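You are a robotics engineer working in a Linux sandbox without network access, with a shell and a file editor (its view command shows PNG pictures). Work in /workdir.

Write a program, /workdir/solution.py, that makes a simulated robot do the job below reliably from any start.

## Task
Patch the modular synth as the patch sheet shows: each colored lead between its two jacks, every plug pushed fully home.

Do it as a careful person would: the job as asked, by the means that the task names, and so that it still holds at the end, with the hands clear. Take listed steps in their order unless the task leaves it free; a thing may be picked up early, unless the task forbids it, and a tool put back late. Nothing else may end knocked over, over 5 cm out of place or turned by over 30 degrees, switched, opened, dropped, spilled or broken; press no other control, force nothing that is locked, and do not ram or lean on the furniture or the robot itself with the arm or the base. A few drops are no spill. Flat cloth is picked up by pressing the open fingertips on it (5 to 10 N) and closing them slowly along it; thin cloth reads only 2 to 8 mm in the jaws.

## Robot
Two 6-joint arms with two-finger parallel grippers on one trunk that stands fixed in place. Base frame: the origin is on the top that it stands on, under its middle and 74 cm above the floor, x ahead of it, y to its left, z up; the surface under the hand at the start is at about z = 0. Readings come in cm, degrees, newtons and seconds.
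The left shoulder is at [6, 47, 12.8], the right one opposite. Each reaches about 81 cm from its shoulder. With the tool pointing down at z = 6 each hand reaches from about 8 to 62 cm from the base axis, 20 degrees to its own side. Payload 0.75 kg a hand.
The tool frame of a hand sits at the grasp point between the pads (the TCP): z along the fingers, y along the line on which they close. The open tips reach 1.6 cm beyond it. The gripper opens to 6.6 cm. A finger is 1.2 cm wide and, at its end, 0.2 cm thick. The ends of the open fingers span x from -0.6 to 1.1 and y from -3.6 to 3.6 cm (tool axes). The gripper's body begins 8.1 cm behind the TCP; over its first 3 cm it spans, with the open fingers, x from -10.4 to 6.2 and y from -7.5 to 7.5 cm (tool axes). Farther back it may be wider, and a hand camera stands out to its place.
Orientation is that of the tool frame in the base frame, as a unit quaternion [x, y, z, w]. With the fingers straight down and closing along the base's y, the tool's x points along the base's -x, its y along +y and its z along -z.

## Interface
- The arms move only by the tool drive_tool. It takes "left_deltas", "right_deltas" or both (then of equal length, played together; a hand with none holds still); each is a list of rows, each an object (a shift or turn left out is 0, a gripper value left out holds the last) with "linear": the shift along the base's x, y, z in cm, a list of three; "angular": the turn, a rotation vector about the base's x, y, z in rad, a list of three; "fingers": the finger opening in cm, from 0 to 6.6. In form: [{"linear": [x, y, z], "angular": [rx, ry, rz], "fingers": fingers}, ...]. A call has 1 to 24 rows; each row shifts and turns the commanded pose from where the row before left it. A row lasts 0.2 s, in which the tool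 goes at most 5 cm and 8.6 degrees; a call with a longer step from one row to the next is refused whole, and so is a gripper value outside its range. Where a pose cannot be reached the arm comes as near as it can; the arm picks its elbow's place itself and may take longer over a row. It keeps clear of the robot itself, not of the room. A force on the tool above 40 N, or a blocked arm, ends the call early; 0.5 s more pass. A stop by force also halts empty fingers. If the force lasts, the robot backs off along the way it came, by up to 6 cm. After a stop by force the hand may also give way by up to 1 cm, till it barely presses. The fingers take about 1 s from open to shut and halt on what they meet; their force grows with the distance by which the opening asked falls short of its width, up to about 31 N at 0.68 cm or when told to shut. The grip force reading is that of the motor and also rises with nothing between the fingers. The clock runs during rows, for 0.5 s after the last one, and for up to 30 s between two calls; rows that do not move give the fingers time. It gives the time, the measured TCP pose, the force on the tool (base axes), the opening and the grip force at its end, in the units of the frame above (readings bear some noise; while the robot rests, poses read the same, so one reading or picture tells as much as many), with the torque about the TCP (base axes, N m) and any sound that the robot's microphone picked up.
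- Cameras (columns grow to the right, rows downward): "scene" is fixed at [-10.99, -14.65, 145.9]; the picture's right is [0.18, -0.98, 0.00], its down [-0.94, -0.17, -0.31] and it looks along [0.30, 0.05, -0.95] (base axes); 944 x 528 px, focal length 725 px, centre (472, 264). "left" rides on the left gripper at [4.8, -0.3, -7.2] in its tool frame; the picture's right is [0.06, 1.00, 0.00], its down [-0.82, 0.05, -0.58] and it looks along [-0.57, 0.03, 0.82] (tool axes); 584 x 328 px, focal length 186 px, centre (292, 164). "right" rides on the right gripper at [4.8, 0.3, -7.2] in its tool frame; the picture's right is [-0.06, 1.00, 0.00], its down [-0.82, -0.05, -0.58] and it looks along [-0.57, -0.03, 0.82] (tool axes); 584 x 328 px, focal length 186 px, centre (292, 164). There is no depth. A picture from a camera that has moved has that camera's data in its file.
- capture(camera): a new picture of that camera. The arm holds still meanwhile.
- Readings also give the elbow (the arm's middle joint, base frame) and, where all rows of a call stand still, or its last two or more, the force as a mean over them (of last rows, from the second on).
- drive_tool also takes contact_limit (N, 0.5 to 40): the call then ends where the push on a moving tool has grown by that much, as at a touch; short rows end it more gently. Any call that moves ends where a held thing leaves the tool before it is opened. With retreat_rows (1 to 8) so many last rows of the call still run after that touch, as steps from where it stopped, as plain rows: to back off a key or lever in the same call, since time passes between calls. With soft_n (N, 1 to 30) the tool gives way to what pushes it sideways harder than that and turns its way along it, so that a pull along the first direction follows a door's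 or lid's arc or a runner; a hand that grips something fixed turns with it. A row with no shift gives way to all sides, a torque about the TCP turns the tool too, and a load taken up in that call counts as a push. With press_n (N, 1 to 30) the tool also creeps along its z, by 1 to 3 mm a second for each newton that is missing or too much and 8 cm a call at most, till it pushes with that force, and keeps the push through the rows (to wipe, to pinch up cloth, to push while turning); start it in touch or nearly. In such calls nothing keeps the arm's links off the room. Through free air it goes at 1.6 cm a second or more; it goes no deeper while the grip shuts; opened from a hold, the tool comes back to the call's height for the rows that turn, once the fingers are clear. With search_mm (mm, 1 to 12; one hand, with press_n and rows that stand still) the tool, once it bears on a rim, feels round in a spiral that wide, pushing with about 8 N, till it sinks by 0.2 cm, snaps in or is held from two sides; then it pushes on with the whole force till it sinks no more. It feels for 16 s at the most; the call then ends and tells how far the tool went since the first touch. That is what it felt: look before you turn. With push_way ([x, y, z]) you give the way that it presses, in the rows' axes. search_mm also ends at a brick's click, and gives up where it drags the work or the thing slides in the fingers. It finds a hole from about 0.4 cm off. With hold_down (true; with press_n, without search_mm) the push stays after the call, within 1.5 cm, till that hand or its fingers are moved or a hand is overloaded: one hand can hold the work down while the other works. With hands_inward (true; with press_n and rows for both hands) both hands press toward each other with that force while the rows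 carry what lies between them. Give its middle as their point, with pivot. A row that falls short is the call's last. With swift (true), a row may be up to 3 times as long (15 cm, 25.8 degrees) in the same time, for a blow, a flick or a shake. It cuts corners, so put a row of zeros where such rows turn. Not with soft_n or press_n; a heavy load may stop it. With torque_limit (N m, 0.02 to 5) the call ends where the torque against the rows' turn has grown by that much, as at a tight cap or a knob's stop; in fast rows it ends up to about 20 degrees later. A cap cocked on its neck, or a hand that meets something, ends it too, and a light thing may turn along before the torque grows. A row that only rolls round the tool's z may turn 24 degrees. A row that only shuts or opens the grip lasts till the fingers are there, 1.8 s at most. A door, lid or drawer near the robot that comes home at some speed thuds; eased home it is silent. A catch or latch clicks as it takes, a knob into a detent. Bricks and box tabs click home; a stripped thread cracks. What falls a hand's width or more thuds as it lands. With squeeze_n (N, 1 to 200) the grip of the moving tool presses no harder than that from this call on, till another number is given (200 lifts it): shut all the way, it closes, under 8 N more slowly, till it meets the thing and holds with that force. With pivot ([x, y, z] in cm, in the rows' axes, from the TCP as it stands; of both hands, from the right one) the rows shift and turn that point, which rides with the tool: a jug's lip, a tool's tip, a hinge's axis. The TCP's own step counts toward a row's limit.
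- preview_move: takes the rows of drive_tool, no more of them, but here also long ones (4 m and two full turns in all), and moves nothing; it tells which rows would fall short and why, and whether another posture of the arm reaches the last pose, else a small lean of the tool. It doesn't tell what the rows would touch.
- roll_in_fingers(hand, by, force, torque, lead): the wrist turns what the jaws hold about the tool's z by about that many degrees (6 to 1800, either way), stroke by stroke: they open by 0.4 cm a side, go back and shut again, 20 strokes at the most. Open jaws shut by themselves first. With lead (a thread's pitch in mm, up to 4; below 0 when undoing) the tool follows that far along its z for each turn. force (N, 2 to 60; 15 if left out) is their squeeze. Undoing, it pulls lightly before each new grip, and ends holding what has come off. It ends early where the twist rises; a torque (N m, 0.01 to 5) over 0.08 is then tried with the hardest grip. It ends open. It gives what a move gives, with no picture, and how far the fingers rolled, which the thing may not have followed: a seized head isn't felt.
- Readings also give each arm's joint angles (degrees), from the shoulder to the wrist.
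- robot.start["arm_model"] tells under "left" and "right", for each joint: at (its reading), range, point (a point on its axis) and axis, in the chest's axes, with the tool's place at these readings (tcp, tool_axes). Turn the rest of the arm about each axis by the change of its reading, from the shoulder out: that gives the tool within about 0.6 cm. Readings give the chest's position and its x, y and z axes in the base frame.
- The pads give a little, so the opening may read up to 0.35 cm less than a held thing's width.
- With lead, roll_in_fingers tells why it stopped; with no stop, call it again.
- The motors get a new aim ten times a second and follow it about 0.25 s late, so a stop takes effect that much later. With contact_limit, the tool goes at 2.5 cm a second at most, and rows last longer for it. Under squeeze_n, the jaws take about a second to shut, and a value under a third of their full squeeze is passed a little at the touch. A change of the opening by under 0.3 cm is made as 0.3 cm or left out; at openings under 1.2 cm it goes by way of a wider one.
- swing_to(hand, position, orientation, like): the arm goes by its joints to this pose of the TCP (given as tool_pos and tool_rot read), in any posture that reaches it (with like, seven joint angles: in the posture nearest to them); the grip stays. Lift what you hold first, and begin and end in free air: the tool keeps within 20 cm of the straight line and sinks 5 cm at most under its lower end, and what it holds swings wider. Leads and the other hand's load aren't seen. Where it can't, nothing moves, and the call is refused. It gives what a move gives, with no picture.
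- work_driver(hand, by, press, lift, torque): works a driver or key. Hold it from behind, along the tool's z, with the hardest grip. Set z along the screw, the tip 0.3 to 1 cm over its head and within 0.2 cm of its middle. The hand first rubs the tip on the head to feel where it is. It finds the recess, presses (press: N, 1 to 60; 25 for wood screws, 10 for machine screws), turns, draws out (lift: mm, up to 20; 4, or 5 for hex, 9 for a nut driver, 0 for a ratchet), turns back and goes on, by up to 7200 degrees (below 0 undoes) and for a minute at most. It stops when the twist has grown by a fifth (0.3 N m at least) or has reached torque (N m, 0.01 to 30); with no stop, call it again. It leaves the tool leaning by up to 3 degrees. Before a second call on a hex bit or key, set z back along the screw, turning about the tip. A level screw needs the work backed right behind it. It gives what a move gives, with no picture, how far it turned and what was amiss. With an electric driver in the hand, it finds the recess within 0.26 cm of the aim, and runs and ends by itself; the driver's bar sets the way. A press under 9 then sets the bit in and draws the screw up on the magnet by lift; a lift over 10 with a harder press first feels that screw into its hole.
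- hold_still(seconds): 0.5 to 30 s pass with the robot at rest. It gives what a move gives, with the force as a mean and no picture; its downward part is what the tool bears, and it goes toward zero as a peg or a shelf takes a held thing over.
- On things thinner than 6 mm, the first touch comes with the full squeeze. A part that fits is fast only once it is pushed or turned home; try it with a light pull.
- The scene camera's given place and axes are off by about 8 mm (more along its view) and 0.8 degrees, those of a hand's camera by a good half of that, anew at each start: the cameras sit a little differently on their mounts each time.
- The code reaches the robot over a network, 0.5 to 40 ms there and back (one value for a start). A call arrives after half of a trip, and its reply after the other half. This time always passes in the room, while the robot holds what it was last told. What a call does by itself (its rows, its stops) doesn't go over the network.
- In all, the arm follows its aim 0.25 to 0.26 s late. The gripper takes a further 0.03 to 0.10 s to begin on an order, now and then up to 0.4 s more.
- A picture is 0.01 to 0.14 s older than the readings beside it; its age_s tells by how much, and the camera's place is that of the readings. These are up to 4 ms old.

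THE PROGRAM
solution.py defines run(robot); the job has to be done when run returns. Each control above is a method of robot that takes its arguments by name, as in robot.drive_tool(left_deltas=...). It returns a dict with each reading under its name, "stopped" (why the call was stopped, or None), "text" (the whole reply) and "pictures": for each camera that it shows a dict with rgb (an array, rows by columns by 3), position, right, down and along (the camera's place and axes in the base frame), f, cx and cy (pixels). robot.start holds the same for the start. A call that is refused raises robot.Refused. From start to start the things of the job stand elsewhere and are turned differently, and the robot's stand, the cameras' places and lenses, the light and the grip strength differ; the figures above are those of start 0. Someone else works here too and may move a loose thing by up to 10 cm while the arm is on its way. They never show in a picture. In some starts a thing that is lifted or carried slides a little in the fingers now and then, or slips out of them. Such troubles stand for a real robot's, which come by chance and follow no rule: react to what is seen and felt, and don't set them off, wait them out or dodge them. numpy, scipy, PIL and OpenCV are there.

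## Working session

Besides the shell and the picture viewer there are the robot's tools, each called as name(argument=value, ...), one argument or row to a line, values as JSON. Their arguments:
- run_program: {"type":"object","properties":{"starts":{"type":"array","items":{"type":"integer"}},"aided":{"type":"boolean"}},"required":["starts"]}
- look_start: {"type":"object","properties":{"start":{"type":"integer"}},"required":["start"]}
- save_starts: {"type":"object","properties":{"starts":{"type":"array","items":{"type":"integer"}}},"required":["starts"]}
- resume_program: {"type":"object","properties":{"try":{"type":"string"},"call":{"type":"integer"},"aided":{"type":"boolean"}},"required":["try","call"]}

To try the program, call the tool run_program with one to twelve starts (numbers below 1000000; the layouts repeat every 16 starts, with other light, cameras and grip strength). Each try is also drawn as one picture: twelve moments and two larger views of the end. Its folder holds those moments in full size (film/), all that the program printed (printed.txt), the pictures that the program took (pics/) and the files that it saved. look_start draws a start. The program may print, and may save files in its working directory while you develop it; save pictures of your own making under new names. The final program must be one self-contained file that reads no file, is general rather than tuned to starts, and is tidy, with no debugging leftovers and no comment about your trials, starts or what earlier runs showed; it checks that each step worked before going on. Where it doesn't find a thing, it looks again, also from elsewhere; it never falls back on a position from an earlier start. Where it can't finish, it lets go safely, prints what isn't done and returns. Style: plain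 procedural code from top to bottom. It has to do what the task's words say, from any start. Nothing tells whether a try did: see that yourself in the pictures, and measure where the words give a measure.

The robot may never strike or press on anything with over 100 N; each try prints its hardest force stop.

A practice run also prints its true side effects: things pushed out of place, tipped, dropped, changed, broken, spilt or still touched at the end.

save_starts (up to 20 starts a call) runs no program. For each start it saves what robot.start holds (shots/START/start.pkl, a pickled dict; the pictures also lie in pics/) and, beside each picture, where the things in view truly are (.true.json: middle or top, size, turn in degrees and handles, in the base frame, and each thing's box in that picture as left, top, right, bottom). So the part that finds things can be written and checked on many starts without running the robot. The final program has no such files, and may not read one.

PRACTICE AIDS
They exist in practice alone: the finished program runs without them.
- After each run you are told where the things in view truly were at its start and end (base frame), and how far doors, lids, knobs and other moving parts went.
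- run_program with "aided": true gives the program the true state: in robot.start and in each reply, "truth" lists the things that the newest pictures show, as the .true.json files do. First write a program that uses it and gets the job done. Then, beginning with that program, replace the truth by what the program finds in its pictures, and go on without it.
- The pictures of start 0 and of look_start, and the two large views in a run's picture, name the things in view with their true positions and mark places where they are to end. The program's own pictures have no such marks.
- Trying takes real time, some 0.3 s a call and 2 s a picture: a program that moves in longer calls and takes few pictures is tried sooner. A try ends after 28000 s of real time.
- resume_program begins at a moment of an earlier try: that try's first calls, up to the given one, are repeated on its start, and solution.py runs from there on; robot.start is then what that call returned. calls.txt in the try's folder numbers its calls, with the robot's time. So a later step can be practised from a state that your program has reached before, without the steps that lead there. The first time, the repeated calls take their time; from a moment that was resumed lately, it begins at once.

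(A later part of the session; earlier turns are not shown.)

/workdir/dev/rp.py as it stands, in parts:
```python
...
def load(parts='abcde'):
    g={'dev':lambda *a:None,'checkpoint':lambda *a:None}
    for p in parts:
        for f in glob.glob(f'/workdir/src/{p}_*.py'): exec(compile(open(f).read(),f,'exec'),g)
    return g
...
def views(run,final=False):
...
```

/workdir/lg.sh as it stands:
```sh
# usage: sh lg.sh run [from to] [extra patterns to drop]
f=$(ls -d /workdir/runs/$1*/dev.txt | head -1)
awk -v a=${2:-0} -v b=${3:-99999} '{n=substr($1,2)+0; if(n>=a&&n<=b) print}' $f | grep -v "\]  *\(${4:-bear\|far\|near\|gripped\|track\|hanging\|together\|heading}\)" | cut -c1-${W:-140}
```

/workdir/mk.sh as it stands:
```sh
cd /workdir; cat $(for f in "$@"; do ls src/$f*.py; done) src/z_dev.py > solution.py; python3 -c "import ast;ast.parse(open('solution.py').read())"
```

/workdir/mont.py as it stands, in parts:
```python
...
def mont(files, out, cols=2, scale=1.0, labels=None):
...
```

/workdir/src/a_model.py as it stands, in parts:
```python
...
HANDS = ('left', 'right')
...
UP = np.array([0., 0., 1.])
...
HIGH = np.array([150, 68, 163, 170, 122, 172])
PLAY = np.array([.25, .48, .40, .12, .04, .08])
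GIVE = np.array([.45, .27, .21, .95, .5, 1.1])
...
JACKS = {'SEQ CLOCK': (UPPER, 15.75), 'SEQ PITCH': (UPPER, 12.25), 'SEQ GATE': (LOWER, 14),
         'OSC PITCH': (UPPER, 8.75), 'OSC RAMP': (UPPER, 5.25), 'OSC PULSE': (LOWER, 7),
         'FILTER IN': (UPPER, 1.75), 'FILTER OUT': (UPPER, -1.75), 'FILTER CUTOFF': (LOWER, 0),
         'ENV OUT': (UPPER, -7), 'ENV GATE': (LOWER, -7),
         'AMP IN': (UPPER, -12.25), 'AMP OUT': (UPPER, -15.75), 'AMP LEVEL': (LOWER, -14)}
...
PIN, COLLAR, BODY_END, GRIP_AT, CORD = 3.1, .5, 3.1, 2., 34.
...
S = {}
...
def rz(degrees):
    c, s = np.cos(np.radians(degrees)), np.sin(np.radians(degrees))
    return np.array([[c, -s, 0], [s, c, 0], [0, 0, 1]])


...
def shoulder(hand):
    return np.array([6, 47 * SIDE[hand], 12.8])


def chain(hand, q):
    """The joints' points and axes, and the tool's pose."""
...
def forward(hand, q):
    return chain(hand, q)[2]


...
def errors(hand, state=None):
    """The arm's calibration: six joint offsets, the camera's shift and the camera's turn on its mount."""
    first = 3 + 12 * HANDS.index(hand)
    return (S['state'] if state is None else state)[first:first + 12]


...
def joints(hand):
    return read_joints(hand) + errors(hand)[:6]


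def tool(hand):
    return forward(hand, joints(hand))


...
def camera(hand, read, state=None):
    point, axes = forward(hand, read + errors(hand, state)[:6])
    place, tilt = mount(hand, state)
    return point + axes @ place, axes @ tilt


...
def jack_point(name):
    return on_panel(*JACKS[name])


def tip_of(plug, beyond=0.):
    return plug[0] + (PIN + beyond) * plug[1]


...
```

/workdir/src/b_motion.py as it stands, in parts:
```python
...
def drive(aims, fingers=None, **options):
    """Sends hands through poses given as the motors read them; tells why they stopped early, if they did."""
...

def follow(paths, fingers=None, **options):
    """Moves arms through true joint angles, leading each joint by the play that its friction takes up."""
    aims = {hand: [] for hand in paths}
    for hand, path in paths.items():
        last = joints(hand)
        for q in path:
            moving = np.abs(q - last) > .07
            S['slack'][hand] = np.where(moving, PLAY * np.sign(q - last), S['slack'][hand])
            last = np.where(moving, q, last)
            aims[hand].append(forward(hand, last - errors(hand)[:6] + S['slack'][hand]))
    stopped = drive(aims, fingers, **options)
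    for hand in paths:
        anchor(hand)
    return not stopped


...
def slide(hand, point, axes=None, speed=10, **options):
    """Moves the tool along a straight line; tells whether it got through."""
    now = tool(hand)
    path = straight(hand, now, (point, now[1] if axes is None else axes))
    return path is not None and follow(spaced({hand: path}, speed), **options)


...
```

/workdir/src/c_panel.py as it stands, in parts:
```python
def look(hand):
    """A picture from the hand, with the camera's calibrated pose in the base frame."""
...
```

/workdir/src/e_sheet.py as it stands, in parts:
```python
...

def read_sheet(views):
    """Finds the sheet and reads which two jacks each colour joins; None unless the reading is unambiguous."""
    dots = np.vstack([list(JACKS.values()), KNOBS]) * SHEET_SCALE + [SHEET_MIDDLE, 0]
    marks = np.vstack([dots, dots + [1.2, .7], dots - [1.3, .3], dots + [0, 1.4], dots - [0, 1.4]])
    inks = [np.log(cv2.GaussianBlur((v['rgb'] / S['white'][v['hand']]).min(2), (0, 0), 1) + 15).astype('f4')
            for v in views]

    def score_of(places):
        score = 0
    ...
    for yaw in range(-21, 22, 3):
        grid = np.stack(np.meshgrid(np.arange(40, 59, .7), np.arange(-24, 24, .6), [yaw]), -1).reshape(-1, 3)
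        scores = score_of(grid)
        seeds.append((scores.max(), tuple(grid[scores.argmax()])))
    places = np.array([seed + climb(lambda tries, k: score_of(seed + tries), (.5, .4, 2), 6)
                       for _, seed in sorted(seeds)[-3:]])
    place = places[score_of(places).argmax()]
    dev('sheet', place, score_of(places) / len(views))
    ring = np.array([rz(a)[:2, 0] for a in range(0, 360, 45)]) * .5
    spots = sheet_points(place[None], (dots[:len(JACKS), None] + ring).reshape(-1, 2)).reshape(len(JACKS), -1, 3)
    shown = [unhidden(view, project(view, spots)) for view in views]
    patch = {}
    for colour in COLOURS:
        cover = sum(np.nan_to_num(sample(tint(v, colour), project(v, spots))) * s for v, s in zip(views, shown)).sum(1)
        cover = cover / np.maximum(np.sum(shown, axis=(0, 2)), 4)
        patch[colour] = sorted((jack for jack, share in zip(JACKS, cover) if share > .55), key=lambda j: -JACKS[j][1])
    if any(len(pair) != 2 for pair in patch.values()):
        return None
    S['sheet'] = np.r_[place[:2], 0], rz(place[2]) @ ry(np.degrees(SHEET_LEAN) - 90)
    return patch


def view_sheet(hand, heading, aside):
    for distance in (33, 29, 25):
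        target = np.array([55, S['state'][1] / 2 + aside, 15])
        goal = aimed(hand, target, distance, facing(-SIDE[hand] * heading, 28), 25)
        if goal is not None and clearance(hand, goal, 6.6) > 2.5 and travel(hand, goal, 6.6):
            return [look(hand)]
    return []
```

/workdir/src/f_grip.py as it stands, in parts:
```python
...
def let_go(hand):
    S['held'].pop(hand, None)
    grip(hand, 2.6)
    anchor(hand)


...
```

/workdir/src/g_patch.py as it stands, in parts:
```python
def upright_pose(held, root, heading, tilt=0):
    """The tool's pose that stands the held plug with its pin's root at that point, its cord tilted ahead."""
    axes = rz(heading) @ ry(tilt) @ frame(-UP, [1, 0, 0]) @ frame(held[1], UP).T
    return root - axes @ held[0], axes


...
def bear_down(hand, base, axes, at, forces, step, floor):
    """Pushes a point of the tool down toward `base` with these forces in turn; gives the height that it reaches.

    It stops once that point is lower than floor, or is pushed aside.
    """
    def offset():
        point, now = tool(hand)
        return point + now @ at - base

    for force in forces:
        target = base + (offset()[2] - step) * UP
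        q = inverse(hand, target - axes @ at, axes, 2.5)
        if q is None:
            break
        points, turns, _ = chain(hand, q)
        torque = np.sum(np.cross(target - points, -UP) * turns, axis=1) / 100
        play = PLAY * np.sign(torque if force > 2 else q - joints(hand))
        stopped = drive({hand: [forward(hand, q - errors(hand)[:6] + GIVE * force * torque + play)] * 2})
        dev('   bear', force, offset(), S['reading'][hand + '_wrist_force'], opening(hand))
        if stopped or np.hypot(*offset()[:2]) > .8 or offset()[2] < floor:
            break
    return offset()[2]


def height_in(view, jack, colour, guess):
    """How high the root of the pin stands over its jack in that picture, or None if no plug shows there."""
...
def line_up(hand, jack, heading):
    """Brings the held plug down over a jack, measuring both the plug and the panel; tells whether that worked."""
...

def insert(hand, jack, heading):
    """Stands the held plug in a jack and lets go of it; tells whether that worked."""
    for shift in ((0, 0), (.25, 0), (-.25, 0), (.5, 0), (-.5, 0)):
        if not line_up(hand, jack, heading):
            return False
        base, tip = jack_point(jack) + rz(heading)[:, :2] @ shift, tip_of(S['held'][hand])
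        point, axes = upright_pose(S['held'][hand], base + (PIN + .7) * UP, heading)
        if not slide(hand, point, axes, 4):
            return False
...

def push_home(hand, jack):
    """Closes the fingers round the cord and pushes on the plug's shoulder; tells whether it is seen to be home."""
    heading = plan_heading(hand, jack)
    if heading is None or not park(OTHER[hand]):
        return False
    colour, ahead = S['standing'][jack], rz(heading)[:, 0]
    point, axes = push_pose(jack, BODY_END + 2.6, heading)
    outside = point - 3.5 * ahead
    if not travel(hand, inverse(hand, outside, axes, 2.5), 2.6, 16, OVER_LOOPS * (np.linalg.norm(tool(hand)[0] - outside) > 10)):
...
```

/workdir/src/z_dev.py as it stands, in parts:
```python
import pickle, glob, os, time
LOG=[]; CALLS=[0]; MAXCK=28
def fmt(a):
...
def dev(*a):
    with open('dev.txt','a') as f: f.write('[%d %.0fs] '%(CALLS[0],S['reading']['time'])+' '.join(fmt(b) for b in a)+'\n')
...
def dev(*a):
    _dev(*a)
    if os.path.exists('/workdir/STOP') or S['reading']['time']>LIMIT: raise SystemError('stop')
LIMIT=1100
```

run_program(
  starts=[3,21],
)

```text
start 3: the program ran to its end; ended at 142 s after 183 calls; force stops 0; side effects: none; picture: runs/024_start3/film.png
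truly, at the start (base frame, cm): yellow patch lead middle [39.2, 40.9, 0.7]; yellow plug middle [37.8, 53.7, 0.7], turned 180.0 degrees; yellow plug middle [41.9, 53.7, 0.7], turned 178.0 degrees; green patch lead middle [36.8, -37.5, 0.6]; green plug middle [23.8, -38.0, 0.7], turned -97.0 degrees; green plug middle [24.3, -33.7, 0.7], turned -101.0 degrees; red patch lead middle [38.4, -26.7, 0.6]; red plug middle [25.3, -26.9, 0.7], turned -99.0 degrees; red plug middle [25.9, -22.6, 0.7], turned -103.0 degrees; blue patch lead middle [30.5, 41.2, 0.6]; blue plug middle [27.8, 54.0, 0.7], turned -177.0 degrees; blue plug middle [32.1, 54.2, 0.7], turned 179.0 degrees; orange patch lead middle [41.5, 40.4, 0.7]; orange plug middle [46.2, 52.6, 0.7], turned 147.0 degrees; orange plug middle [49.8, 50.4, 0.7], turned 148.0 degrees; modular synth middle [33.5, 8.1, 3.8], turned -86.0 degrees
truly, at the end (base frame, cm): yellow patch lead middle [39.2, 40.9, 0.7]; yellow plug middle [37.8, 53.7, 0.7], turned 180.0 degrees; yellow plug middle [41.9, 53.7, 0.7], turned 178.0 degrees; green patch lead middle [36.8, -37.5, 0.6]; green plug middle [23.8, -38.0, 0.7], turned -97.0 degrees; green plug middle [24.3, -33.7, 0.7], turned -101.0 degrees; red patch lead middle [38.4, -26.7, 0.6]; red plug middle [25.3, -26.9, 0.7], turned -99.0 degrees; red plug middle [25.9, -22.6, 0.7], turned -103.0 degrees; blue patch lead middle [30.5, 41.2, 0.6]; blue plug middle [27.8, 54.0, 0.7], turned -177.0 degrees; blue plug middle [32.1, 54.2, 0.7], turned 179.0 degrees; orange patch lead middle [41.5, 40.4, 0.7]; orange plug middle [46.2, 52.6, 0.7], turned 147.0 degrees; orange plug middle [49.8, 50.4, 0.7], turned 148.0 degrees; modular synth middle [33.5, 8.1, 3.8], turned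 -86.0 degrees

start 21: the program ran to its end; ended at 141 s after 183 calls; force stops 0; side effects: none; picture: runs/024_start21/film.png
truly, at the start (base frame, cm): yellow patch lead middle [40.1, 25.9, 0.6]; yellow plug middle [38.0, 38.7, 0.7], turned 180.0 degrees; yellow plug middle [42.2, 38.8, 0.7], turned 176.0 degrees; green patch lead middle [36.8, -49.3, 0.6]; green plug middle [24.3, -53.1, 0.7], turned -82.0 degrees; green plug middle [23.7, -49.0, 0.7], turned -86.0 degrees; red patch lead middle [36.3, -42.0, 0.5]; red plug middle [23.3, -40.4, 0.7], turned -108.0 degrees; red plug middle [24.6, -36.2, 0.7], turned -112.0 degrees; blue patch lead middle [30.9, 27.6, 0.6]; blue plug middle [24.6, 39.0, 0.7], turned -160.0 degrees; blue plug middle [28.7, 40.5, 0.7], turned -165.0 degrees; orange patch lead middle [47.3, 24.7, 0.6]; orange plug middle [47.6, 37.7, 0.7], turned 169.0 degrees; orange plug middle [51.8, 37.0, 0.7], turned 165.0 degrees; modular synth middle [30.2, -6.3, 3.8], turned -106.0 degrees
truly, at the end (base frame, cm): yellow patch lead middle [40.1, 25.9, 0.6]; yellow plug middle [38.0, 38.7, 0.7], turned 180.0 degrees; yellow plug middle [42.2, 38.8, 0.7], turned 176.0 degrees; green patch lead middle [36.8, -49.3, 0.6]; green plug middle [24.3, -53.1, 0.7], turned -82.0 degrees; green plug middle [23.7, -49.0, 0.7], turned -86.0 degrees; red patch lead middle [36.3, -42.0, 0.5]; red plug middle [23.3, -40.4, 0.7], turned -108.0 degrees; red plug middle [24.6, -36.2, 0.7], turned -112.0 degrees; blue patch lead middle [30.9, 27.6, 0.6]; blue plug middle [24.6, 39.0, 0.7], turned -160.0 degrees; blue plug middle [28.7, 40.5, 0.7], turned -165.0 degrees; orange patch lead middle [47.3, 24.7, 0.6]; orange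 plug middle [47.6, 37.7, 0.7], turned 169.0 degrees; orange plug middle [51.8, 37.0, 0.7], turned 165.0 degrees; modular synth middle [30.2, -6.3, 3.8], turned -106.0 degrees
```

```bash
cd /workdir; cat > t27.py <<'E'
import pickle,numpy as np,sys
np.set_printoptions(suppress=True,precision=2,linewidth=260)
for r in sys.argv[1:]:
    R=pickle.load(open(f'runs/{r}/rec.pkl','rb'))
    print(r)
    for hd in (20,38):
        for j in range(3):
            X=[x for x in R if x[0]==hd and x[1]==j]
            if hd==20 and j==0: print('cmd  ',' '.join('%5.1f'%x[2] for x in X))
            print(hd,j,' '.join('%5.2f'%(x[3][j]) for x in X))
E
python3 t27.py 024_start3 024_start21
```

```text
024_start3
cmd     0.0   0.2   0.4   0.6   0.8   1.0   1.2   1.0   0.8   0.6   0.4   0.2   0.0  -0.2  -0.4  -0.6  -0.8  -1.0  -1.2  -1.0  -0.8  -0.6  -0.4  -0.2  -0.0   0.2   0.4   0.6   0.8
20 0  0.01  0.21  0.51  0.61  0.71  0.81  1.11  1.11  1.11  1.11  1.01  0.71  0.61  0.31 -0.09 -0.09 -0.39 -0.49 -0.69 -0.69 -0.69 -0.69 -0.49 -0.29 -0.09  0.01  0.31  0.51  0.51
20 1 -2.16 -2.16 -2.16 -2.16 -1.86 -1.76 -1.56 -1.56 -1.56 -1.56 -1.56 -1.66 -1.96 -2.06 -2.26 -2.36 -2.36 -2.66 -3.16 -3.16 -3.16 -3.16 -3.16 -3.06 -2.96 -2.46 -2.26 -2.26 -1.96
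20 2  1.46  1.46  1.46  1.86  1.86  2.26  2.46  2.46  2.46  2.46  2.36  2.26  1.86  1.66  1.46  1.06  1.06  0.76  0.66  0.66  0.66  0.66  0.76  0.86  1.06  1.26  1.36  1.56  1.76
38 0 -0.02 -0.02 -0.02 -0.02  0.08  0.48  0.48  0.58  0.58  0.58  0.38  0.08 -0.12 -0.22 -0.42 -0.62 -0.92 -1.22 -1.22 -1.22 -1.22 -1.22 -1.12 -0.92 -0.72 -0.52 -0.32 -0.02  0.28
38 1 -1.13 -1.13 -1.13 -1.03 -0.73 -0.53 -0.43 -0.33 -0.33 -0.33 -0.33 -0.33 -0.33 -0.43 -0.43 -0.43 -0.73 -1.03 -1.23 -1.23 -1.23 -1.23 -1.23 -1.23 -1.23 -1.23 -1.13 -0.83 -0.63
38 2  1.90  1.90  1.90  2.10  2.30  2.70  2.90  2.90  2.90  2.90  2.80  2.60  2.30  2.10  2.10  2.00  1.40  1.20  1.00  1.00  1.00  1.00  1.20  1.30  1.50  1.60  1.80  2.10  2.50
024_start21
cmd     0.0   0.2   0.4   0.6   0.8   1.0   1.2   1.0   0.8   0.6   0.4   0.2   0.0  -0.2  -0.4  -0.6  -0.8  -1.0  -1.2  -1.0  -0.8  -0.6  -0.4  -0.2  -0.0   0.2   0.4   0.6   0.8
20 0  0.01  0.21  0.61  0.71  0.81  1.01  1.41  1.41  1.21  1.01  1.01  0.81  0.51  0.41  0.31 -0.19 -0.19 -0.29 -0.49 -0.49 -0.49 -0.39 -0.19 -0.09  0.11  0.41  0.61  0.91  1.11
20 1 -1.26 -1.36 -1.36 -1.26 -1.06 -0.86 -0.66 -0.66 -0.66 -0.66 -0.66 -0.76 -0.96 -0.96 -1.36 -1.36 -1.56 -1.66 -1.96 -2.06 -2.06 -2.06 -2.06 -1.96 -1.86 -1.66 -1.36 -1.36 -1.06
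20 2  1.16  1.16  1.16  1.66  1.66  1.86  2.16  2.16  2.16  2.16  2.06  1.86  1.56  1.36  1.26  0.96  0.86  0.56  0.56  0.56  0.56  0.56  0.56  0.56  0.96  1.06  1.26  1.46  1.96
38 0  0.18  0.18  0.18  0.18  0.28  0.48  0.68  0.68  0.68  0.58  0.38  0.18 -0.02 -0.02 -0.42 -0.62 -0.92 -0.92 -1.32 -1.32 -1.32 -0.92 -0.82 -0.62 -0.42 -0.32 -0.12  0.18  0.28
38 1 -0.43 -0.43 -0.33 -0.33 -0.03  0.27  0.37  0.37  0.37  0.37  0.37  0.37  0.37  0.37  0.37  0.07 -0.13 -0.23 -0.43 -0.53 -0.53 -0.53 -0.53 -0.53 -0.53 -0.53 -0.33 -0.13  0.07
38 2  1.50  1.50  1.50  1.60  1.80  2.00  2.00  2.00  2.00  2.00  2.00  2.00  2.00  2.00  1.70  1.50  1.20  0.70  0.60  0.50  0.60  0.60  1.10  1.10  1.20  1.40  1.80  2.00  2.10
```

```bash
cd /workdir; cat > t28.py <<'E'
from dev.rp import *
import dev.rp as rp
run=sys.argv[1]
V=list(views(run))
print([(v['call'],v['hand']) for v in V][:24])
vs=[[v for v in V if v['hand']==h and v['call']<=34][-1] for h in HANDS]
for v in vs: v['pose']=camera(v['hand'],v['read'])
g=read_sheet.__globals__
g['dev']=print
src=open('src/e_sheet.py').read().replace("        patch[colour] =","        print(colour,np.round(cover,2))\n        patch[colour] =")
exec(src,g)
print(g['read_sheet'](vs), S['white'])
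mont([cv2.resize(v['rgb'][...,::-1],None,fx=1.6,fy=1.6) for v in vs],'v/m.png',2,1.,[str(v['call']) for v in vs])
E
python3 t28.py 023_start0
```

```text
[(3, 'left'), (5, 'left'), (7, 'left'), (9, 'left'), (11, 'left'), (13, 'left'), (15, 'left'), (18, 'right'), (20, 'right'), (22, 'right'), (24, 'right'), (26, 'right'), (28, 'right'), (30, 'right'), (32, 'right'), (34, 'right')]
sheet [ 47.71 -10.74   1.06] [0.85 0.85 0.85]
red [0.   0.   0.   0.   0.98 0.   0.98 0.   0.   0.   0.   0.   0.   0.  ]
orange [0.   0.   0.   0.   0.   0.   0.   0.   0.   0.79 0.   0.   0.   0.53]
yellow [0.   0.99 0.   0.98 0.   0.   0.   0.   0.   0.   0.   0.   0.   0.  ]
green [0.   0.   0.98 0.   0.   0.   0.   0.   0.   0.   0.91 0.   0.   0.  ]
blue [0.   0.   0.   0.   0.   0.   0.   0.95 0.   0.   0.   0.87 0.   0.  ]
None {'left': array([1.18, 1.  , 0.85], dtype=float32), 'right': array([1.2 , 1.  , 0.85], dtype=float32)}
```

View /workdir/v/m.png

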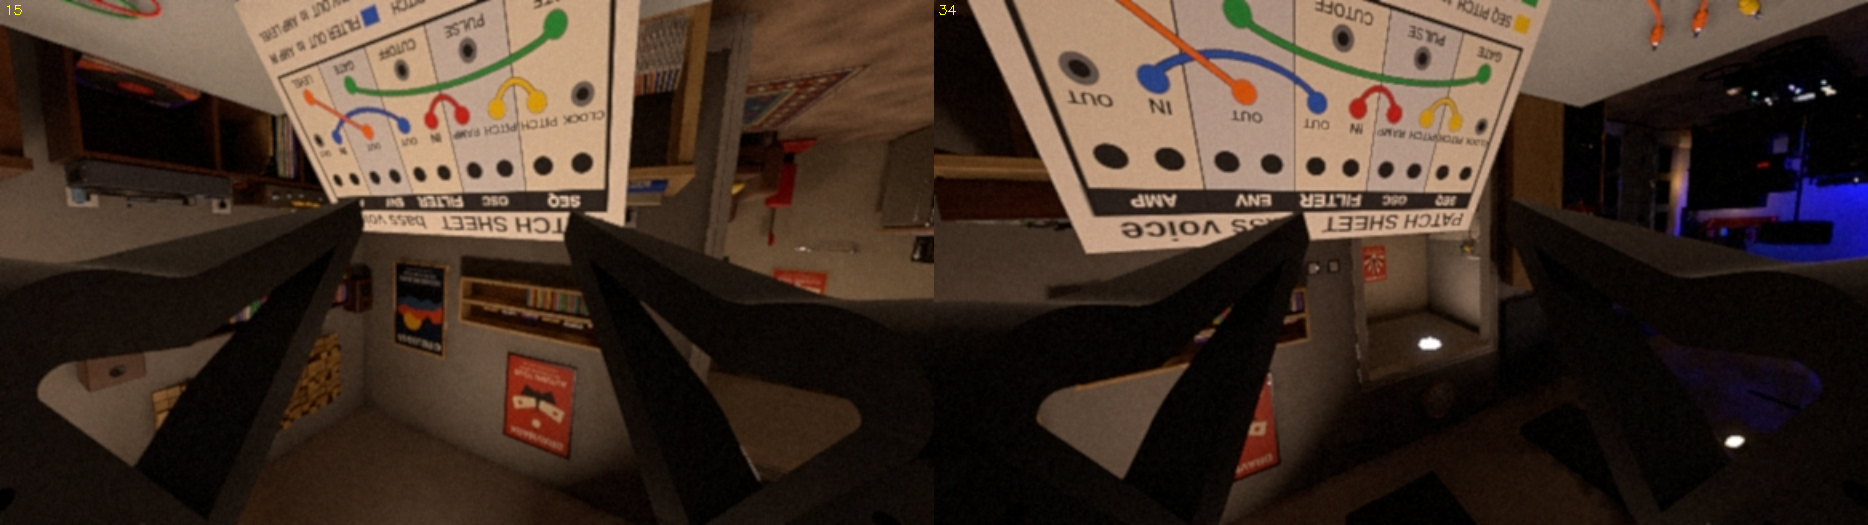

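```bash
cd /workdir; python3 - <<'E'
import re
def sub(f,a,b,n=1):
    s=open(f).read(); assert s.count(a)>=1,(f,a); open(f,'w').write(s.replace(a,b) if n==0 else s.replace(a,b,n))
sub('src/e_sheet.py','''        patch[colour] = sorted((jack for jack, share in zip(JACKS, cover) if share > .55), key=lambda j: -JACKS[j][1])
    if any(len(pair) != 2 for pair in patch.values()):
        return None
''','''        first, second, third = np.argsort(-cover)[:3]
        if cover[second] < cover[third] + .4:
            return None
        patch[colour] = sorted((list(JACKS)[k] for k in (first, second)), key=lambda jack: -JACKS[jack][1])
    if len({jack for pair in patch.values() for jack in pair}) < 2 * len(patch):
        return None
''')
sub('src/e_sheet.py',"for a in range(0, 360, 45)]) * .5","for a in range(0, 360, 45)]) * .4")
sub('src/e_sheet.py',"target = np.array([55, S['state'][1] / 2 + aside, 15])","target = np.array([55, S['state'][1] / 2 + aside, 13])")
sub('src/a_model.py',"PLAY = np.array([.25, .48, .40, .12, .04, .08])","PLAY = np.array([.2, .5, .34, .12, .04, .08])")
sub('src/b_motion.py','''def follow(paths''','''def play(hand, q):
    """How far each joint trails its command; in the first three this grows with the arm's reach."""
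    reach = np.linalg.norm((chain(hand, q)[0][3] - shoulder(hand))[:2])
    return PLAY * np.repeat([max(reach / 30, .85), 1], 3)


def follow(paths''')
sub('src/b_motion.py',"np.where(moving, PLAY * np.sign(q - last)","np.where(moving, play(hand, q) * np.sign(q - last)")
sub('src/g_patch.py','''        play = PLAY * np.sign(torque if force > 2 else q - joints(hand))
        stopped = drive({hand: [forward(hand, q - errors(hand)[:6] + GIVE * force * torque + play)] * 2})''','''        lead = GIVE * force * torque + play(hand, q) * np.sign(torque)
        stopped = drive({hand: [forward(hand, q - errors(hand)[:6] + lead)] * 2})''')
s=open('src/g_patch.py').read()
a=s.index('def insert('); b=s.index('def push_home(')
s=s[:a]+'''def approach(hand, base, axes, tip):
    """Brings the pin's tip to just over a point. It always comes from above, so the joints trail in the same way."""
    for attempt in range(4):
        for height in (1.8, 1.2, .75, .35):
            if not slide(hand, base + height * UP - axes @ tip, axes, 4):
                return False
            point, now = tool(hand)
            offset = point + now @ tip - base
            dev('   approach', offset)
        if np.hypot(*offset[:2]) < .12 + .03 * attempt:
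            break
    return True


def poke(hand, base, tip):
    """Lowers the held plug in short steps till it meets resistance; gives how deep its tip gets below base."""
    for step in range(9):
        point, axes = tool(hand)
        depth = (base - point - axes @ tip)[2]
        dev('   poke', point + axes @ tip - base, S['reading'][hand + '_wrist_force'])
        if depth > 1.25 or S['reading'][hand + '_wrist_force'][2] > 6 + 3 * max(depth, 0):
            break
        if not slide(hand, point - .3 * UP, speed=2):
            break
    return depth


def insert(hand, jack, heading):
    """Stands the held plug in a jack and lets go of it; tells whether that worked."""
    for shift in (0, 0, .2, -.2, .4, -.4):
        if not line_up(hand, jack, heading):
            return False
        base, tip = jack_point(jack) + shift * rz(heading)[:, 0], tip_of(S['held'][hand])
        axes = upright_pose(S['held'][hand], base, heading)[1]
        if not approach(hand, base, axes, tip):
            return False
        look(hand)
        depth = poke(hand, base, tip)
        if depth > .6:
            height = height_in(look(hand), jack, S['colour'], PIN - depth)
            if height is not None and height < PIN - .6:
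                let_go(hand)
                S['standing'][jack] = S['colour']
                return True
        slide(hand, base + 1.5 * UP - axes @ tip, axes, 4)
    return False


'''+s[b:]
open('src/g_patch.py','w').write(s)
sub('src/z_dev.py','LIMIT=1100','LIMIT=1800')
sub('src/z_dev.py','MAXCK=28','MAXCK=45')
E
sed -i 's/bear\\|far/approach\\|poke\\|bear\\|far/' lg.sh; sh mk.sh a_ b_ c_ d_ e_ f_ g_ x4; python3 t28.py 023_start0 2>&1 | tail -2
```

```text
blue [0.   0.   0.   0.   0.   0.   0.   0.99 0.   0.   0.   0.94 0.   0.  ]
{'red': ['OSC RAMP', 'FILTER IN'], 'orange': ['ENV OUT', 'AMP LEVEL'], 'yellow': ['SEQ PITCH', 'OSC PITCH'], 'green': ['SEQ GATE', 'ENV GATE'], 'blue': ['FILTER OUT', 'AMP IN']} {'left': array([1.18, 1.  , 0.85], dtype=float32), 'right': array([1.2 , 1.  , 0.85], dtype=float32)}
```

run_program(
  starts=[0,5],
  aided=true,
)

```text
start 0: the program ran to its end; ended at 1028 s after 821 calls; force stops 0; side effects: modular green lead b is still touched; picture: runs/025_start0/film.png
truly, at the start (base frame, cm): yellow patch lead middle [40.0, 25.9, 0.8]; yellow plug middle [38.0, 38.7, 0.7], turned -180.0 degrees; yellow plug middle [42.1, 38.7, 0.7], turned 179.0 degrees; green patch lead middle [35.7, -48.3, 0.4]; green plug middle [23.8, -53.6, 0.7], turned -75.0 degrees; green plug middle [22.7, -49.7, 0.7], turned -74.0 degrees; red patch lead middle [36.3, -43.0, 0.6]; red plug middle [23.4, -45.4, 0.7], turned -90.0 degrees; red plug middle [23.4, -40.6, 0.7], turned -99.0 degrees; blue patch lead middle [29.9, 24.5, 0.6]; blue plug middle [30.5, 37.5, 0.7], turned 168.0 degrees; blue plug middle [34.7, 36.6, 0.7], turned 164.0 degrees; orange patch lead middle [43.9, 23.8, 0.5]; orange plug middle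 [46.5, 36.6, 0.7], turned 158.0 degrees; orange plug middle [50.5, 35.0, 0.7], turned 155.0 degrees; modular synth middle [31.3, -9.3, 3.8], turned -100.0 degrees
truly, at the end (base frame, cm): yellow patch lead middle [38.2, 0.6, 14.7]; yellow plug middle [32.2, 3.0, 6.3], turned -49.0 degrees; green patch lead middle [34.7, 44.1, 15.1]; green plug middle [27.5, 45.3, 0.7], turned 58.0 degrees; green plug middle [25.6, 48.1, 24.9], turned -30.0 degrees; red patch lead middle [36.5, -4.9, 15.5]; blue patch lead middle [35.0, -17.4, 14.7]; blue plug middle [28.0, -21.2, 6.3], turned -23.0 degrees; blue plug middle [29.8, -10.8, 6.3], turned -76.0 degrees; orange patch lead middle [31.4, -22.4, 15.0]; orange plug middle [23.2, -22.1, 6.3], turned -31.0 degrees; orange plug middle [28.9, -16.0, 6.3], turned -79.0 degrees; modular synth middle [31.3, -9.3, 3.8], turned -100.0 degrees; patch sheet middle [57.2, -11.1, 13.3], turned -90.0 degrees
truly, parts that move: yellow mailer tuck flap turns from 90 (shut) to 0 (open) degrees: -0 at the start, -0 to -0 on the way, -0 at the end

start 5: the program ran to its end; ended at 1077 s after 875 calls; force stops 0; side effects: none; picture: runs/025_start5/film.png
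truly, at the start (base frame, cm): yellow patch lead middle [40.1, 25.9, 0.6]; yellow plug middle [38.0, 38.7, 0.7], turned 180.0 degrees; yellow plug middle [42.2, 38.8, 0.7], turned 176.0 degrees; green patch lead middle [36.8, -49.3, 0.6]; green plug middle [24.3, -53.1, 0.7], turned -82.0 degrees; green plug middle [23.7, -49.0, 0.7], turned -86.0 degrees; red patch lead middle [36.3, -42.0, 0.5]; red plug middle [23.3, -40.4, 0.7], turned -108.0 degrees; red plug middle [24.6, -36.2, 0.7], turned -112.0 degrees; blue patch lead middle [30.9, 27.6, 0.6]; blue plug middle [24.6, 39.0, 0.7], turned -160.0 degrees; blue plug middle [28.7, 40.5, 0.7], turned -165.0 degrees; orange patch lead middle [47.3, 24.7, 0.6]; orange plug middle [47.6, 37.7, 0.7], turned 169.0 degrees; orange plug middle [51.8, 37.0, 0.7], turned 165.0 degrees; modular synth middle [30.2, -6.3, 3.8], turned -106.0 degrees
truly, at the end (base frame, cm): yellow patch lead middle [38.2, 3.0, 14.9]; yellow plug middle [31.6, 2.4, 6.3], turned -43.0 degrees; yellow plug middle [32.5, 5.8, 6.3], turned -55.0 degrees; green patch lead middle [30.7, -2.4, 14.4]; green plug middle [22.7, -11.4, 6.5], turned -14.0 degrees; green plug middle [28.6, 8.7, 6.3], turned -112.0 degrees; red patch lead middle [36.2, -3.5, 14.8]; red plug middle [29.6, -4.3, 6.3], turned -60.0 degrees; red plug middle [30.6, -1.0, 6.3], turned -74.0 degrees; blue patch lead middle [33.1, -14.7, 14.6]; blue plug middle [25.6, -17.7, 6.3], turned -36.0 degrees; blue plug middle [28.6, -7.7, 6.3], turned -80.0 degrees; orange patch lead middle [28.4, -19.5, 15.3]; orange plug middle [20.7, -18.1, 6.3], turned -60.0 degrees; orange plug middle [27.1, -12.7, 6.3], turned -82.0 degrees
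```

View /workdir/runs/025_start5/film.png

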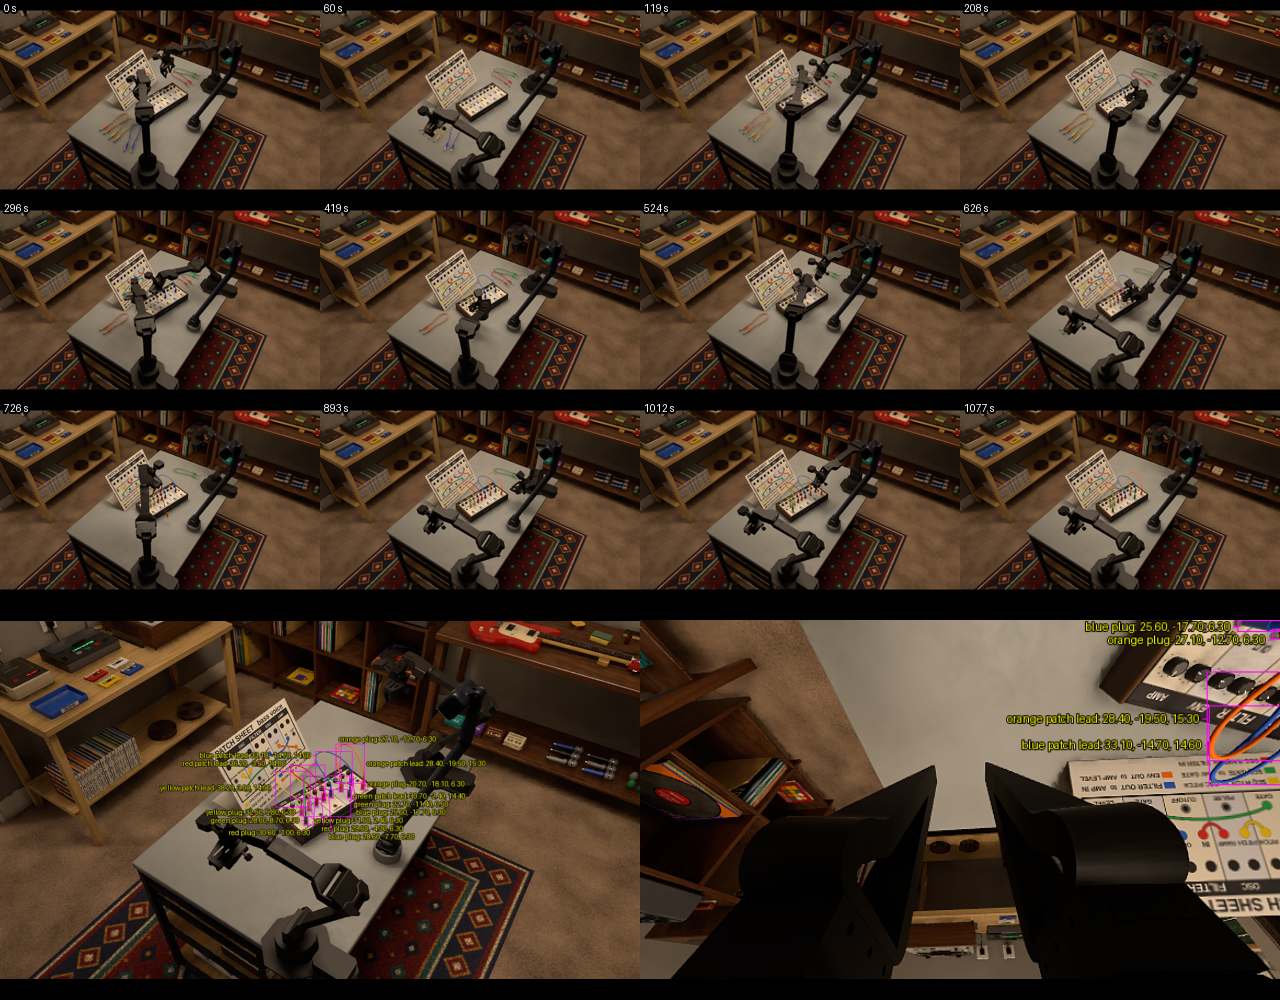

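```bash
cd /workdir; W=120 sh lg.sh 025_start5 0 9999 'approach\|poke\|bear\|far\|near\|gripped\|track\|hanging\|together\|heading\|pick\|dangle\|in hand\|stands\|>> ..heard: snap..$'; echo; W=120 sh lg.sh 025_start0 0 9999 'approach\|poke\|bear\|far\|near\|gripped\|track\|hanging\|together\|heading\|pick\|dangle\|in hand\|stands\|>> ..heard: snap..$' | tail -42
```

```text
[17 24s] calibrated True
[36 52s] calibrated True
[38 55s] sheet [47.88 -5.58 -3.08] [0.84 0.84 0.84]
[38 55s] {'red': ['OSC RAMP', 'FILTER IN'], 'orange': ['ENV OUT', 'AMP LEVEL'], 'yellow': ['SEQ PITCH', 'OSC PITCH'], 'g
[38 55s] == checkpoint blue [] ['FILTER OUT', 'AMP IN']
[43 63s] search blue left [40. 40.  0.] ()
[47 70s] search blue left [26. 40.  0.] ((60.00 left [24.32 39.04  0.72]) (0.00 left [28.39 40.53  0.81]))
[55 83s] == checkpoint blue ['left'] ['FILTER OUT', 'AMP IN']
[71 114s] == checkpoint blue ['left', 'right'] ['FILTER OUT', 'AMP IN']
[99 144s] == checkpoint blue ['left'] ['FILTER OUT']
[141 193s] == checkpoint blue [] []
[156 208s] home FILTER OUT 0.07
[174 231s] home AMP IN 0.02
[175 231s] == checkpoint yellow [] ['SEQ PITCH', 'OSC PITCH']
[180 238s] search yellow left [41.85 38.78  0.  ] ((60.00 left [37.69 38.69  0.67]) (0.00 left [41.82 38.74  0.61]))
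[188 252s] == checkpoint yellow ['left'] ['SEQ PITCH', 'OSC PITCH']
[209 291s] == checkpoint yellow ['left', 'right'] ['SEQ PITCH', 'OSC PITCH']
[238 322s] == checkpoint yellow ['left'] ['SEQ PITCH']
[319 405s] == checkpoint yellow [] []
[333 418s] home SEQ PITCH 0.08
[356 446s] home OSC PITCH 0.05
[357 446s] == checkpoint red [] ['OSC RAMP', 'FILTER IN']
[362 454s] search red left [40. 40.  0.] ()
[366 459s] search red left [26. 40.  0.] ()
[371 467s] search red right [ 40. -40.   0.] ()
[375 471s] search red right [ 26. -40.   0.] ((60.00 right [ 24.31 -35.99   0.85]) (0.00 right [ 23.01 -40.22   0.85]))
[383 481s] == checkpoint red ['right'] ['OSC RAMP', 'FILTER IN']
[402 519s] == checkpoint red ['right', 'left'] ['OSC RAMP', 'FILTER IN']
[434 555s] == checkpoint red ['right'] ['FILTER IN']
[538 665s] == checkpoint red [] []
[554 680s] home FILTER IN 0.02
[570 702s] home OSC RAMP 0.07
[571 702s] == checkpoint orange [] ['ENV OUT', 'AMP LEVEL']
[575 708s] search orange left [47.28 37.79  0.  ] ((60.00 left [47.18 37.77  0.46]) (0.00 left [51.41 37.04  0.53]))
[583 720s] == checkpoint orange ['left'] ['ENV OUT', 'AMP LEVEL']
[608 764s] == checkpoint orange ['left', 'right'] ['ENV OUT', 'AMP LEVEL']
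[635 793s] == checkpoint orange ['left'] ['ENV OUT']
[688 851s] == checkpoint orange [] []
[707 869s] home ENV OUT 0.04
[725 893s] home AMP LEVEL 0.27
[726 893s] == checkpoint green [] ['SEQ GATE', 'ENV GATE']
[730 899s] search green right [ 23.48 -48.78   0.  ] ((60.00 right [ 23.48 -48.86   0.73]) (0.00 right [ 24.04 -53.08   
[738 908s] == checkpoint green ['right'] ['SEQ GATE', 'ENV GATE']
[762 953s] == checkpoint green ['right', 'left'] ['SEQ GATE', 'ENV GATE']
[812 1006s] == checkpoint green ['right'] ['ENV GATE']
[841 1037s] == checkpoint green [] []
[855 1051s] home ENV GATE 0.28
[872 1073s] home SEQ GATE 0.15

[369 458s] search red right [ 26. -40.   0.] ((60.00 right [ 24.28 -40.42   0.83]) (0.00 right [ 24.3  -45.12   0.76]))
[377 469s] == checkpoint red ['right'] ['OSC RAMP', 'FILTER IN']
[403 511s] == checkpoint red ['right', 'left'] ['OSC RAMP', 'FILTER IN']
[432 542s] == checkpoint red ['right'] ['FILTER IN']
[483 598s] == checkpoint red [] []
[499 613s] home FILTER IN 0.04
[519 638s] home OSC RAMP 0.06
[520 638s] == checkpoint orange [] ['ENV OUT', 'AMP LEVEL']
[524 644s] search orange left [46.32 37.17  0.  ] ((60.00 left [46.35 37.13  0.67]) (0.00 left [50.43 35.64  0.67]))
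[533 657s] == checkpoint orange ['left'] ['ENV OUT', 'AMP LEVEL']
[555 694s] == checkpoint orange ['left', 'right'] ['ENV OUT', 'AMP LEVEL']
[632 768s] == checkpoint orange ['left'] ['ENV OUT']
[705 850s] == checkpoint orange [] []
[723 868s] home ENV OUT 0.04
[741 891s] home AMP LEVEL 0.17
[742 891s] == checkpoint green [] ['SEQ GATE', 'ENV GATE']
[746 897s] search green right [ 24.71 -53.38   0.  ] ((60.00 right [ 23.89 -49.63   0.8 ]) (0.00 right [ 24.96 -53.5    
[754 906s] == checkpoint green ['right'] ['SEQ GATE', 'ENV GATE']
[775 946s] == checkpoint green ['right', 'left'] ['SEQ GATE', 'ENV GATE']
[776 950s] laid down right [ 12.95 -30.31   6.82]
[779 956s] == checkpoint green ['left'] ['SEQ GATE', 'ENV GATE']
[798 992s] == checkpoint green ['left', 'right'] ['SEQ GATE', 'ENV GATE']
[799 994s] == checkpoint green ['left', 'right'] ['SEQ GATE', 'ENV GATE']
[800 995s] == checkpoint green ['left', 'right'] ['SEQ GATE', 'ENV GATE']
[801 997s] == checkpoint green ['left', 'right'] ['SEQ GATE', 'ENV GATE']
[802 998s] == checkpoint green ['left', 'right'] ['SEQ GATE', 'ENV GATE']
[803 1000s] == checkpoint green ['left', 'right'] ['SEQ GATE', 'ENV GATE']
[804 1001s] == checkpoint green ['left', 'right'] ['SEQ GATE', 'ENV GATE']
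[805 1002s] == checkpoint green ['left', 'right'] ['SEQ GATE', 'ENV GATE']
[806 1004s] == checkpoint green ['left', 'right'] ['SEQ GATE', 'ENV GATE']
[807 1005s] == checkpoint green ['left', 'right'] ['SEQ GATE', 'ENV GATE']
[808 1007s] == checkpoint green ['left', 'right'] ['SEQ GATE', 'ENV GATE']
[809 1008s] == checkpoint green ['left', 'right'] ['SEQ GATE', 'ENV GATE']
[810 1010s] == checkpoint green ['left', 'right'] ['SEQ GATE', 'ENV GATE']
[811 1011s] == checkpoint green ['left', 'right'] ['SEQ GATE', 'ENV GATE']
[812 1013s] == checkpoint green ['left', 'right'] ['SEQ GATE', 'ENV GATE']
[813 1014s] == checkpoint green ['left', 'right'] ['SEQ GATE', 'ENV GATE']
[814 1016s] == checkpoint green ['left', 'right'] ['SEQ GATE', 'ENV GATE']
[815 1017s] == checkpoint green ['left', 'right'] ['SEQ GATE', 'ENV GATE']
[816 1018s] == checkpoint green ['left', 'right'] ['SEQ GATE', 'ENV GATE']
[817 1020s] == checkpoint green ['left', 'right'] ['SEQ GATE', 'ENV GATE']
[820 1025s]    >> ['heard: thud', 'stopped in row 7 (right hand): the held thing left the tool; the commanded pose is no
```

```bash
cd /workdir; W=110 sh lg.sh 025_start5 841 875 'track' ; W=110 sh lg.sh 025_start5 707 726 'track'; echo; W=160 sh lg.sh 025_start0 770 802 'track\|far\|near\|hang'
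```

```text
[841 1037s] == checkpoint green [] []
[841 1037s] heading right ENV GATE (0.00 -1.39 3.18)
[843 1039s]    stands ENV GATE [0.01 0.03 1.77] [ 0.02 -0.01 -1.  ] 1.00
[848 1044s]    bear 3 [ 0.04 -0.18  4.81] (1.30 1.40 5.40) 0.52
[849 1045s]    bear 7 [ 0.1  -0.09  4.26] (-0.20 1.20 11.10) 0.48
[850 1045s]    >> ['heard: snap']
[850 1046s]    bear 11 [ 0.07 -0.16  3.42] (0.20 3.50 12.20) 0.52
[854 1050s]    stands ENV GATE [ 0.02 -0.05  0.28] [ 0.05 -0.01 -1.  ] 0.99
[855 1051s] home ENV GATE 0.28
[856 1051s] heading left SEQ GATE (0.00 -31.39 3.30)
[859 1060s]    stands SEQ GATE [ 0.05 -0.15  1.52] [-0.08  0.04 -1.  ] 1.00
[865 1066s]    bear 3 [-0.01  0.15  4.4 ] (-0.40 0.10 5.80) 0.48
[866 1066s]    bear 7 [0.06 0.1  3.79] (-1.00 -0.90 9.90) 0.48
[867 1066s]    >> ['heard: snap']
[867 1067s]    bear 11 [0.12 0.04 3.24] (1.00 -1.40 14.00) 0.48
[871 1072s]    stands SEQ GATE [-0.02 -0.07  0.15] [ 0.01 -0.05 -1.  ] 0.99
[872 1073s] home SEQ GATE 0.15
[707 869s] home ENV OUT 0.04
[708 869s] heading right AMP LEVEL (0.00 -1.41 3.30)
[711 879s]    stands AMP LEVEL [ 0.04 -0.05  2.13] [-0.02  0.02 -1.  ] 1.00
[716 883s]    bear 3 [ 0.04 -0.1   5.21] (-0.30 1.00 3.40) 0.48
[717 884s]    bear 7 [ 0.04 -0.16  4.5 ] (-0.60 1.40 7.10) 0.48
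[718 885s]    bear 11 [ 0.08 -0.07  4.11] (0.10 0.50 15.20) 0.48
[719 886s]    bear 15 [ 0.03 -0.12  3.48] (0.00 1.90 15.70) 0.48
[720 886s]    >> ['heard: snap']
[720 887s]    bear 19 [ 0.06 -0.07  3.19] (-1.10 2.10 24.80) 0.48
[724 891s]    stands AMP LEVEL [0.03 0.02 0.27] [ 0.1   0.02 -0.99] 0.99
[725 893s] home AMP LEVEL 0.27
[726 893s] == checkpoint green [] ['SEQ GATE', 'ENV GATE']

[773 944s]    gripped 1.25
[775 946s]    in hand left [ 0.03 -0.01  0.69] 37.93 -0.01 1.00 1.25
[775 946s] == checkpoint green ['right', 'left'] ['SEQ GATE', 'ENV GATE']
[776 950s] laid down right [ 12.95 -30.31   6.82]
[779 956s] == checkpoint green ['left'] ['SEQ GATE', 'ENV GATE']
[780 960s] dangle left [18.18  7.35  5.  ]
[787 978s] pick right ([20.22 11.    6.63] [-0.32  0.27 -0.91]) (0.00 35 [-0.33 -0.94  0.  ])
[789 984s] pick right ([18.9   7.97  8.37] [-0.12  0.38 -0.92]) (0.80 35 [-0.16 -0.99  0.  ])
[796 991s]    gripped 1.24
[798 992s]    in hand right [-0.24  0.05  0.94] 37.16 -0.02 0.82 1.24
[798 992s] == checkpoint green ['left', 'right'] ['SEQ GATE', 'ENV GATE']
[798 992s] heading right ENV GATE (0.00 5.59 1.96)
[799 994s] together -2.06 7.64 4.37
[799 994s] together -2.06 7.64 7.11
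[799 994s] together -2.06 7.64 7.12
[799 994s] together -2.06 7.64 3.52
[799 994s] == checkpoint green ['left', 'right'] ['SEQ GATE', 'ENV GATE']
[799 994s] heading right ENV GATE (0.00 5.59 1.96)
[800 995s] together -2.03 7.67 4.37
[800 995s] together -2.03 7.67 7.11
[800 995s] together -2.03 7.67 7.12
[800 995s] together -2.03 7.67 3.52
[800 995s] == checkpoint green ['left', 'right'] ['SEQ GATE', 'ENV GATE']
[800 995s] heading right ENV GATE (0.00 5.59 1.96)
[801 997s] together -2.03 7.67 4.37
[801 997s] together -2.03 7.67 7.11
[801 997s] together -2.03 7.67 7.12
[801 997s] together -2.03 7.67 3.52
[801 997s] == checkpoint green ['left', 'right'] ['SEQ GATE', 'ENV GATE']
[801 997s] heading right ENV GATE (0.00 5.59 1.96)
[802 998s] together -2.06 7.60 4.37
[802 998s] together -2.06 7.60 7.11
[802 998s] together -2.06 7.60 7.12
[802 998s] together -2.06 7.60 3.52
[802 998s] == checkpoint green ['left', 'right'] ['SEQ GATE', 'ENV GATE']
[802 998s] heading right ENV GATE (0.00 5.59 1.96)
```

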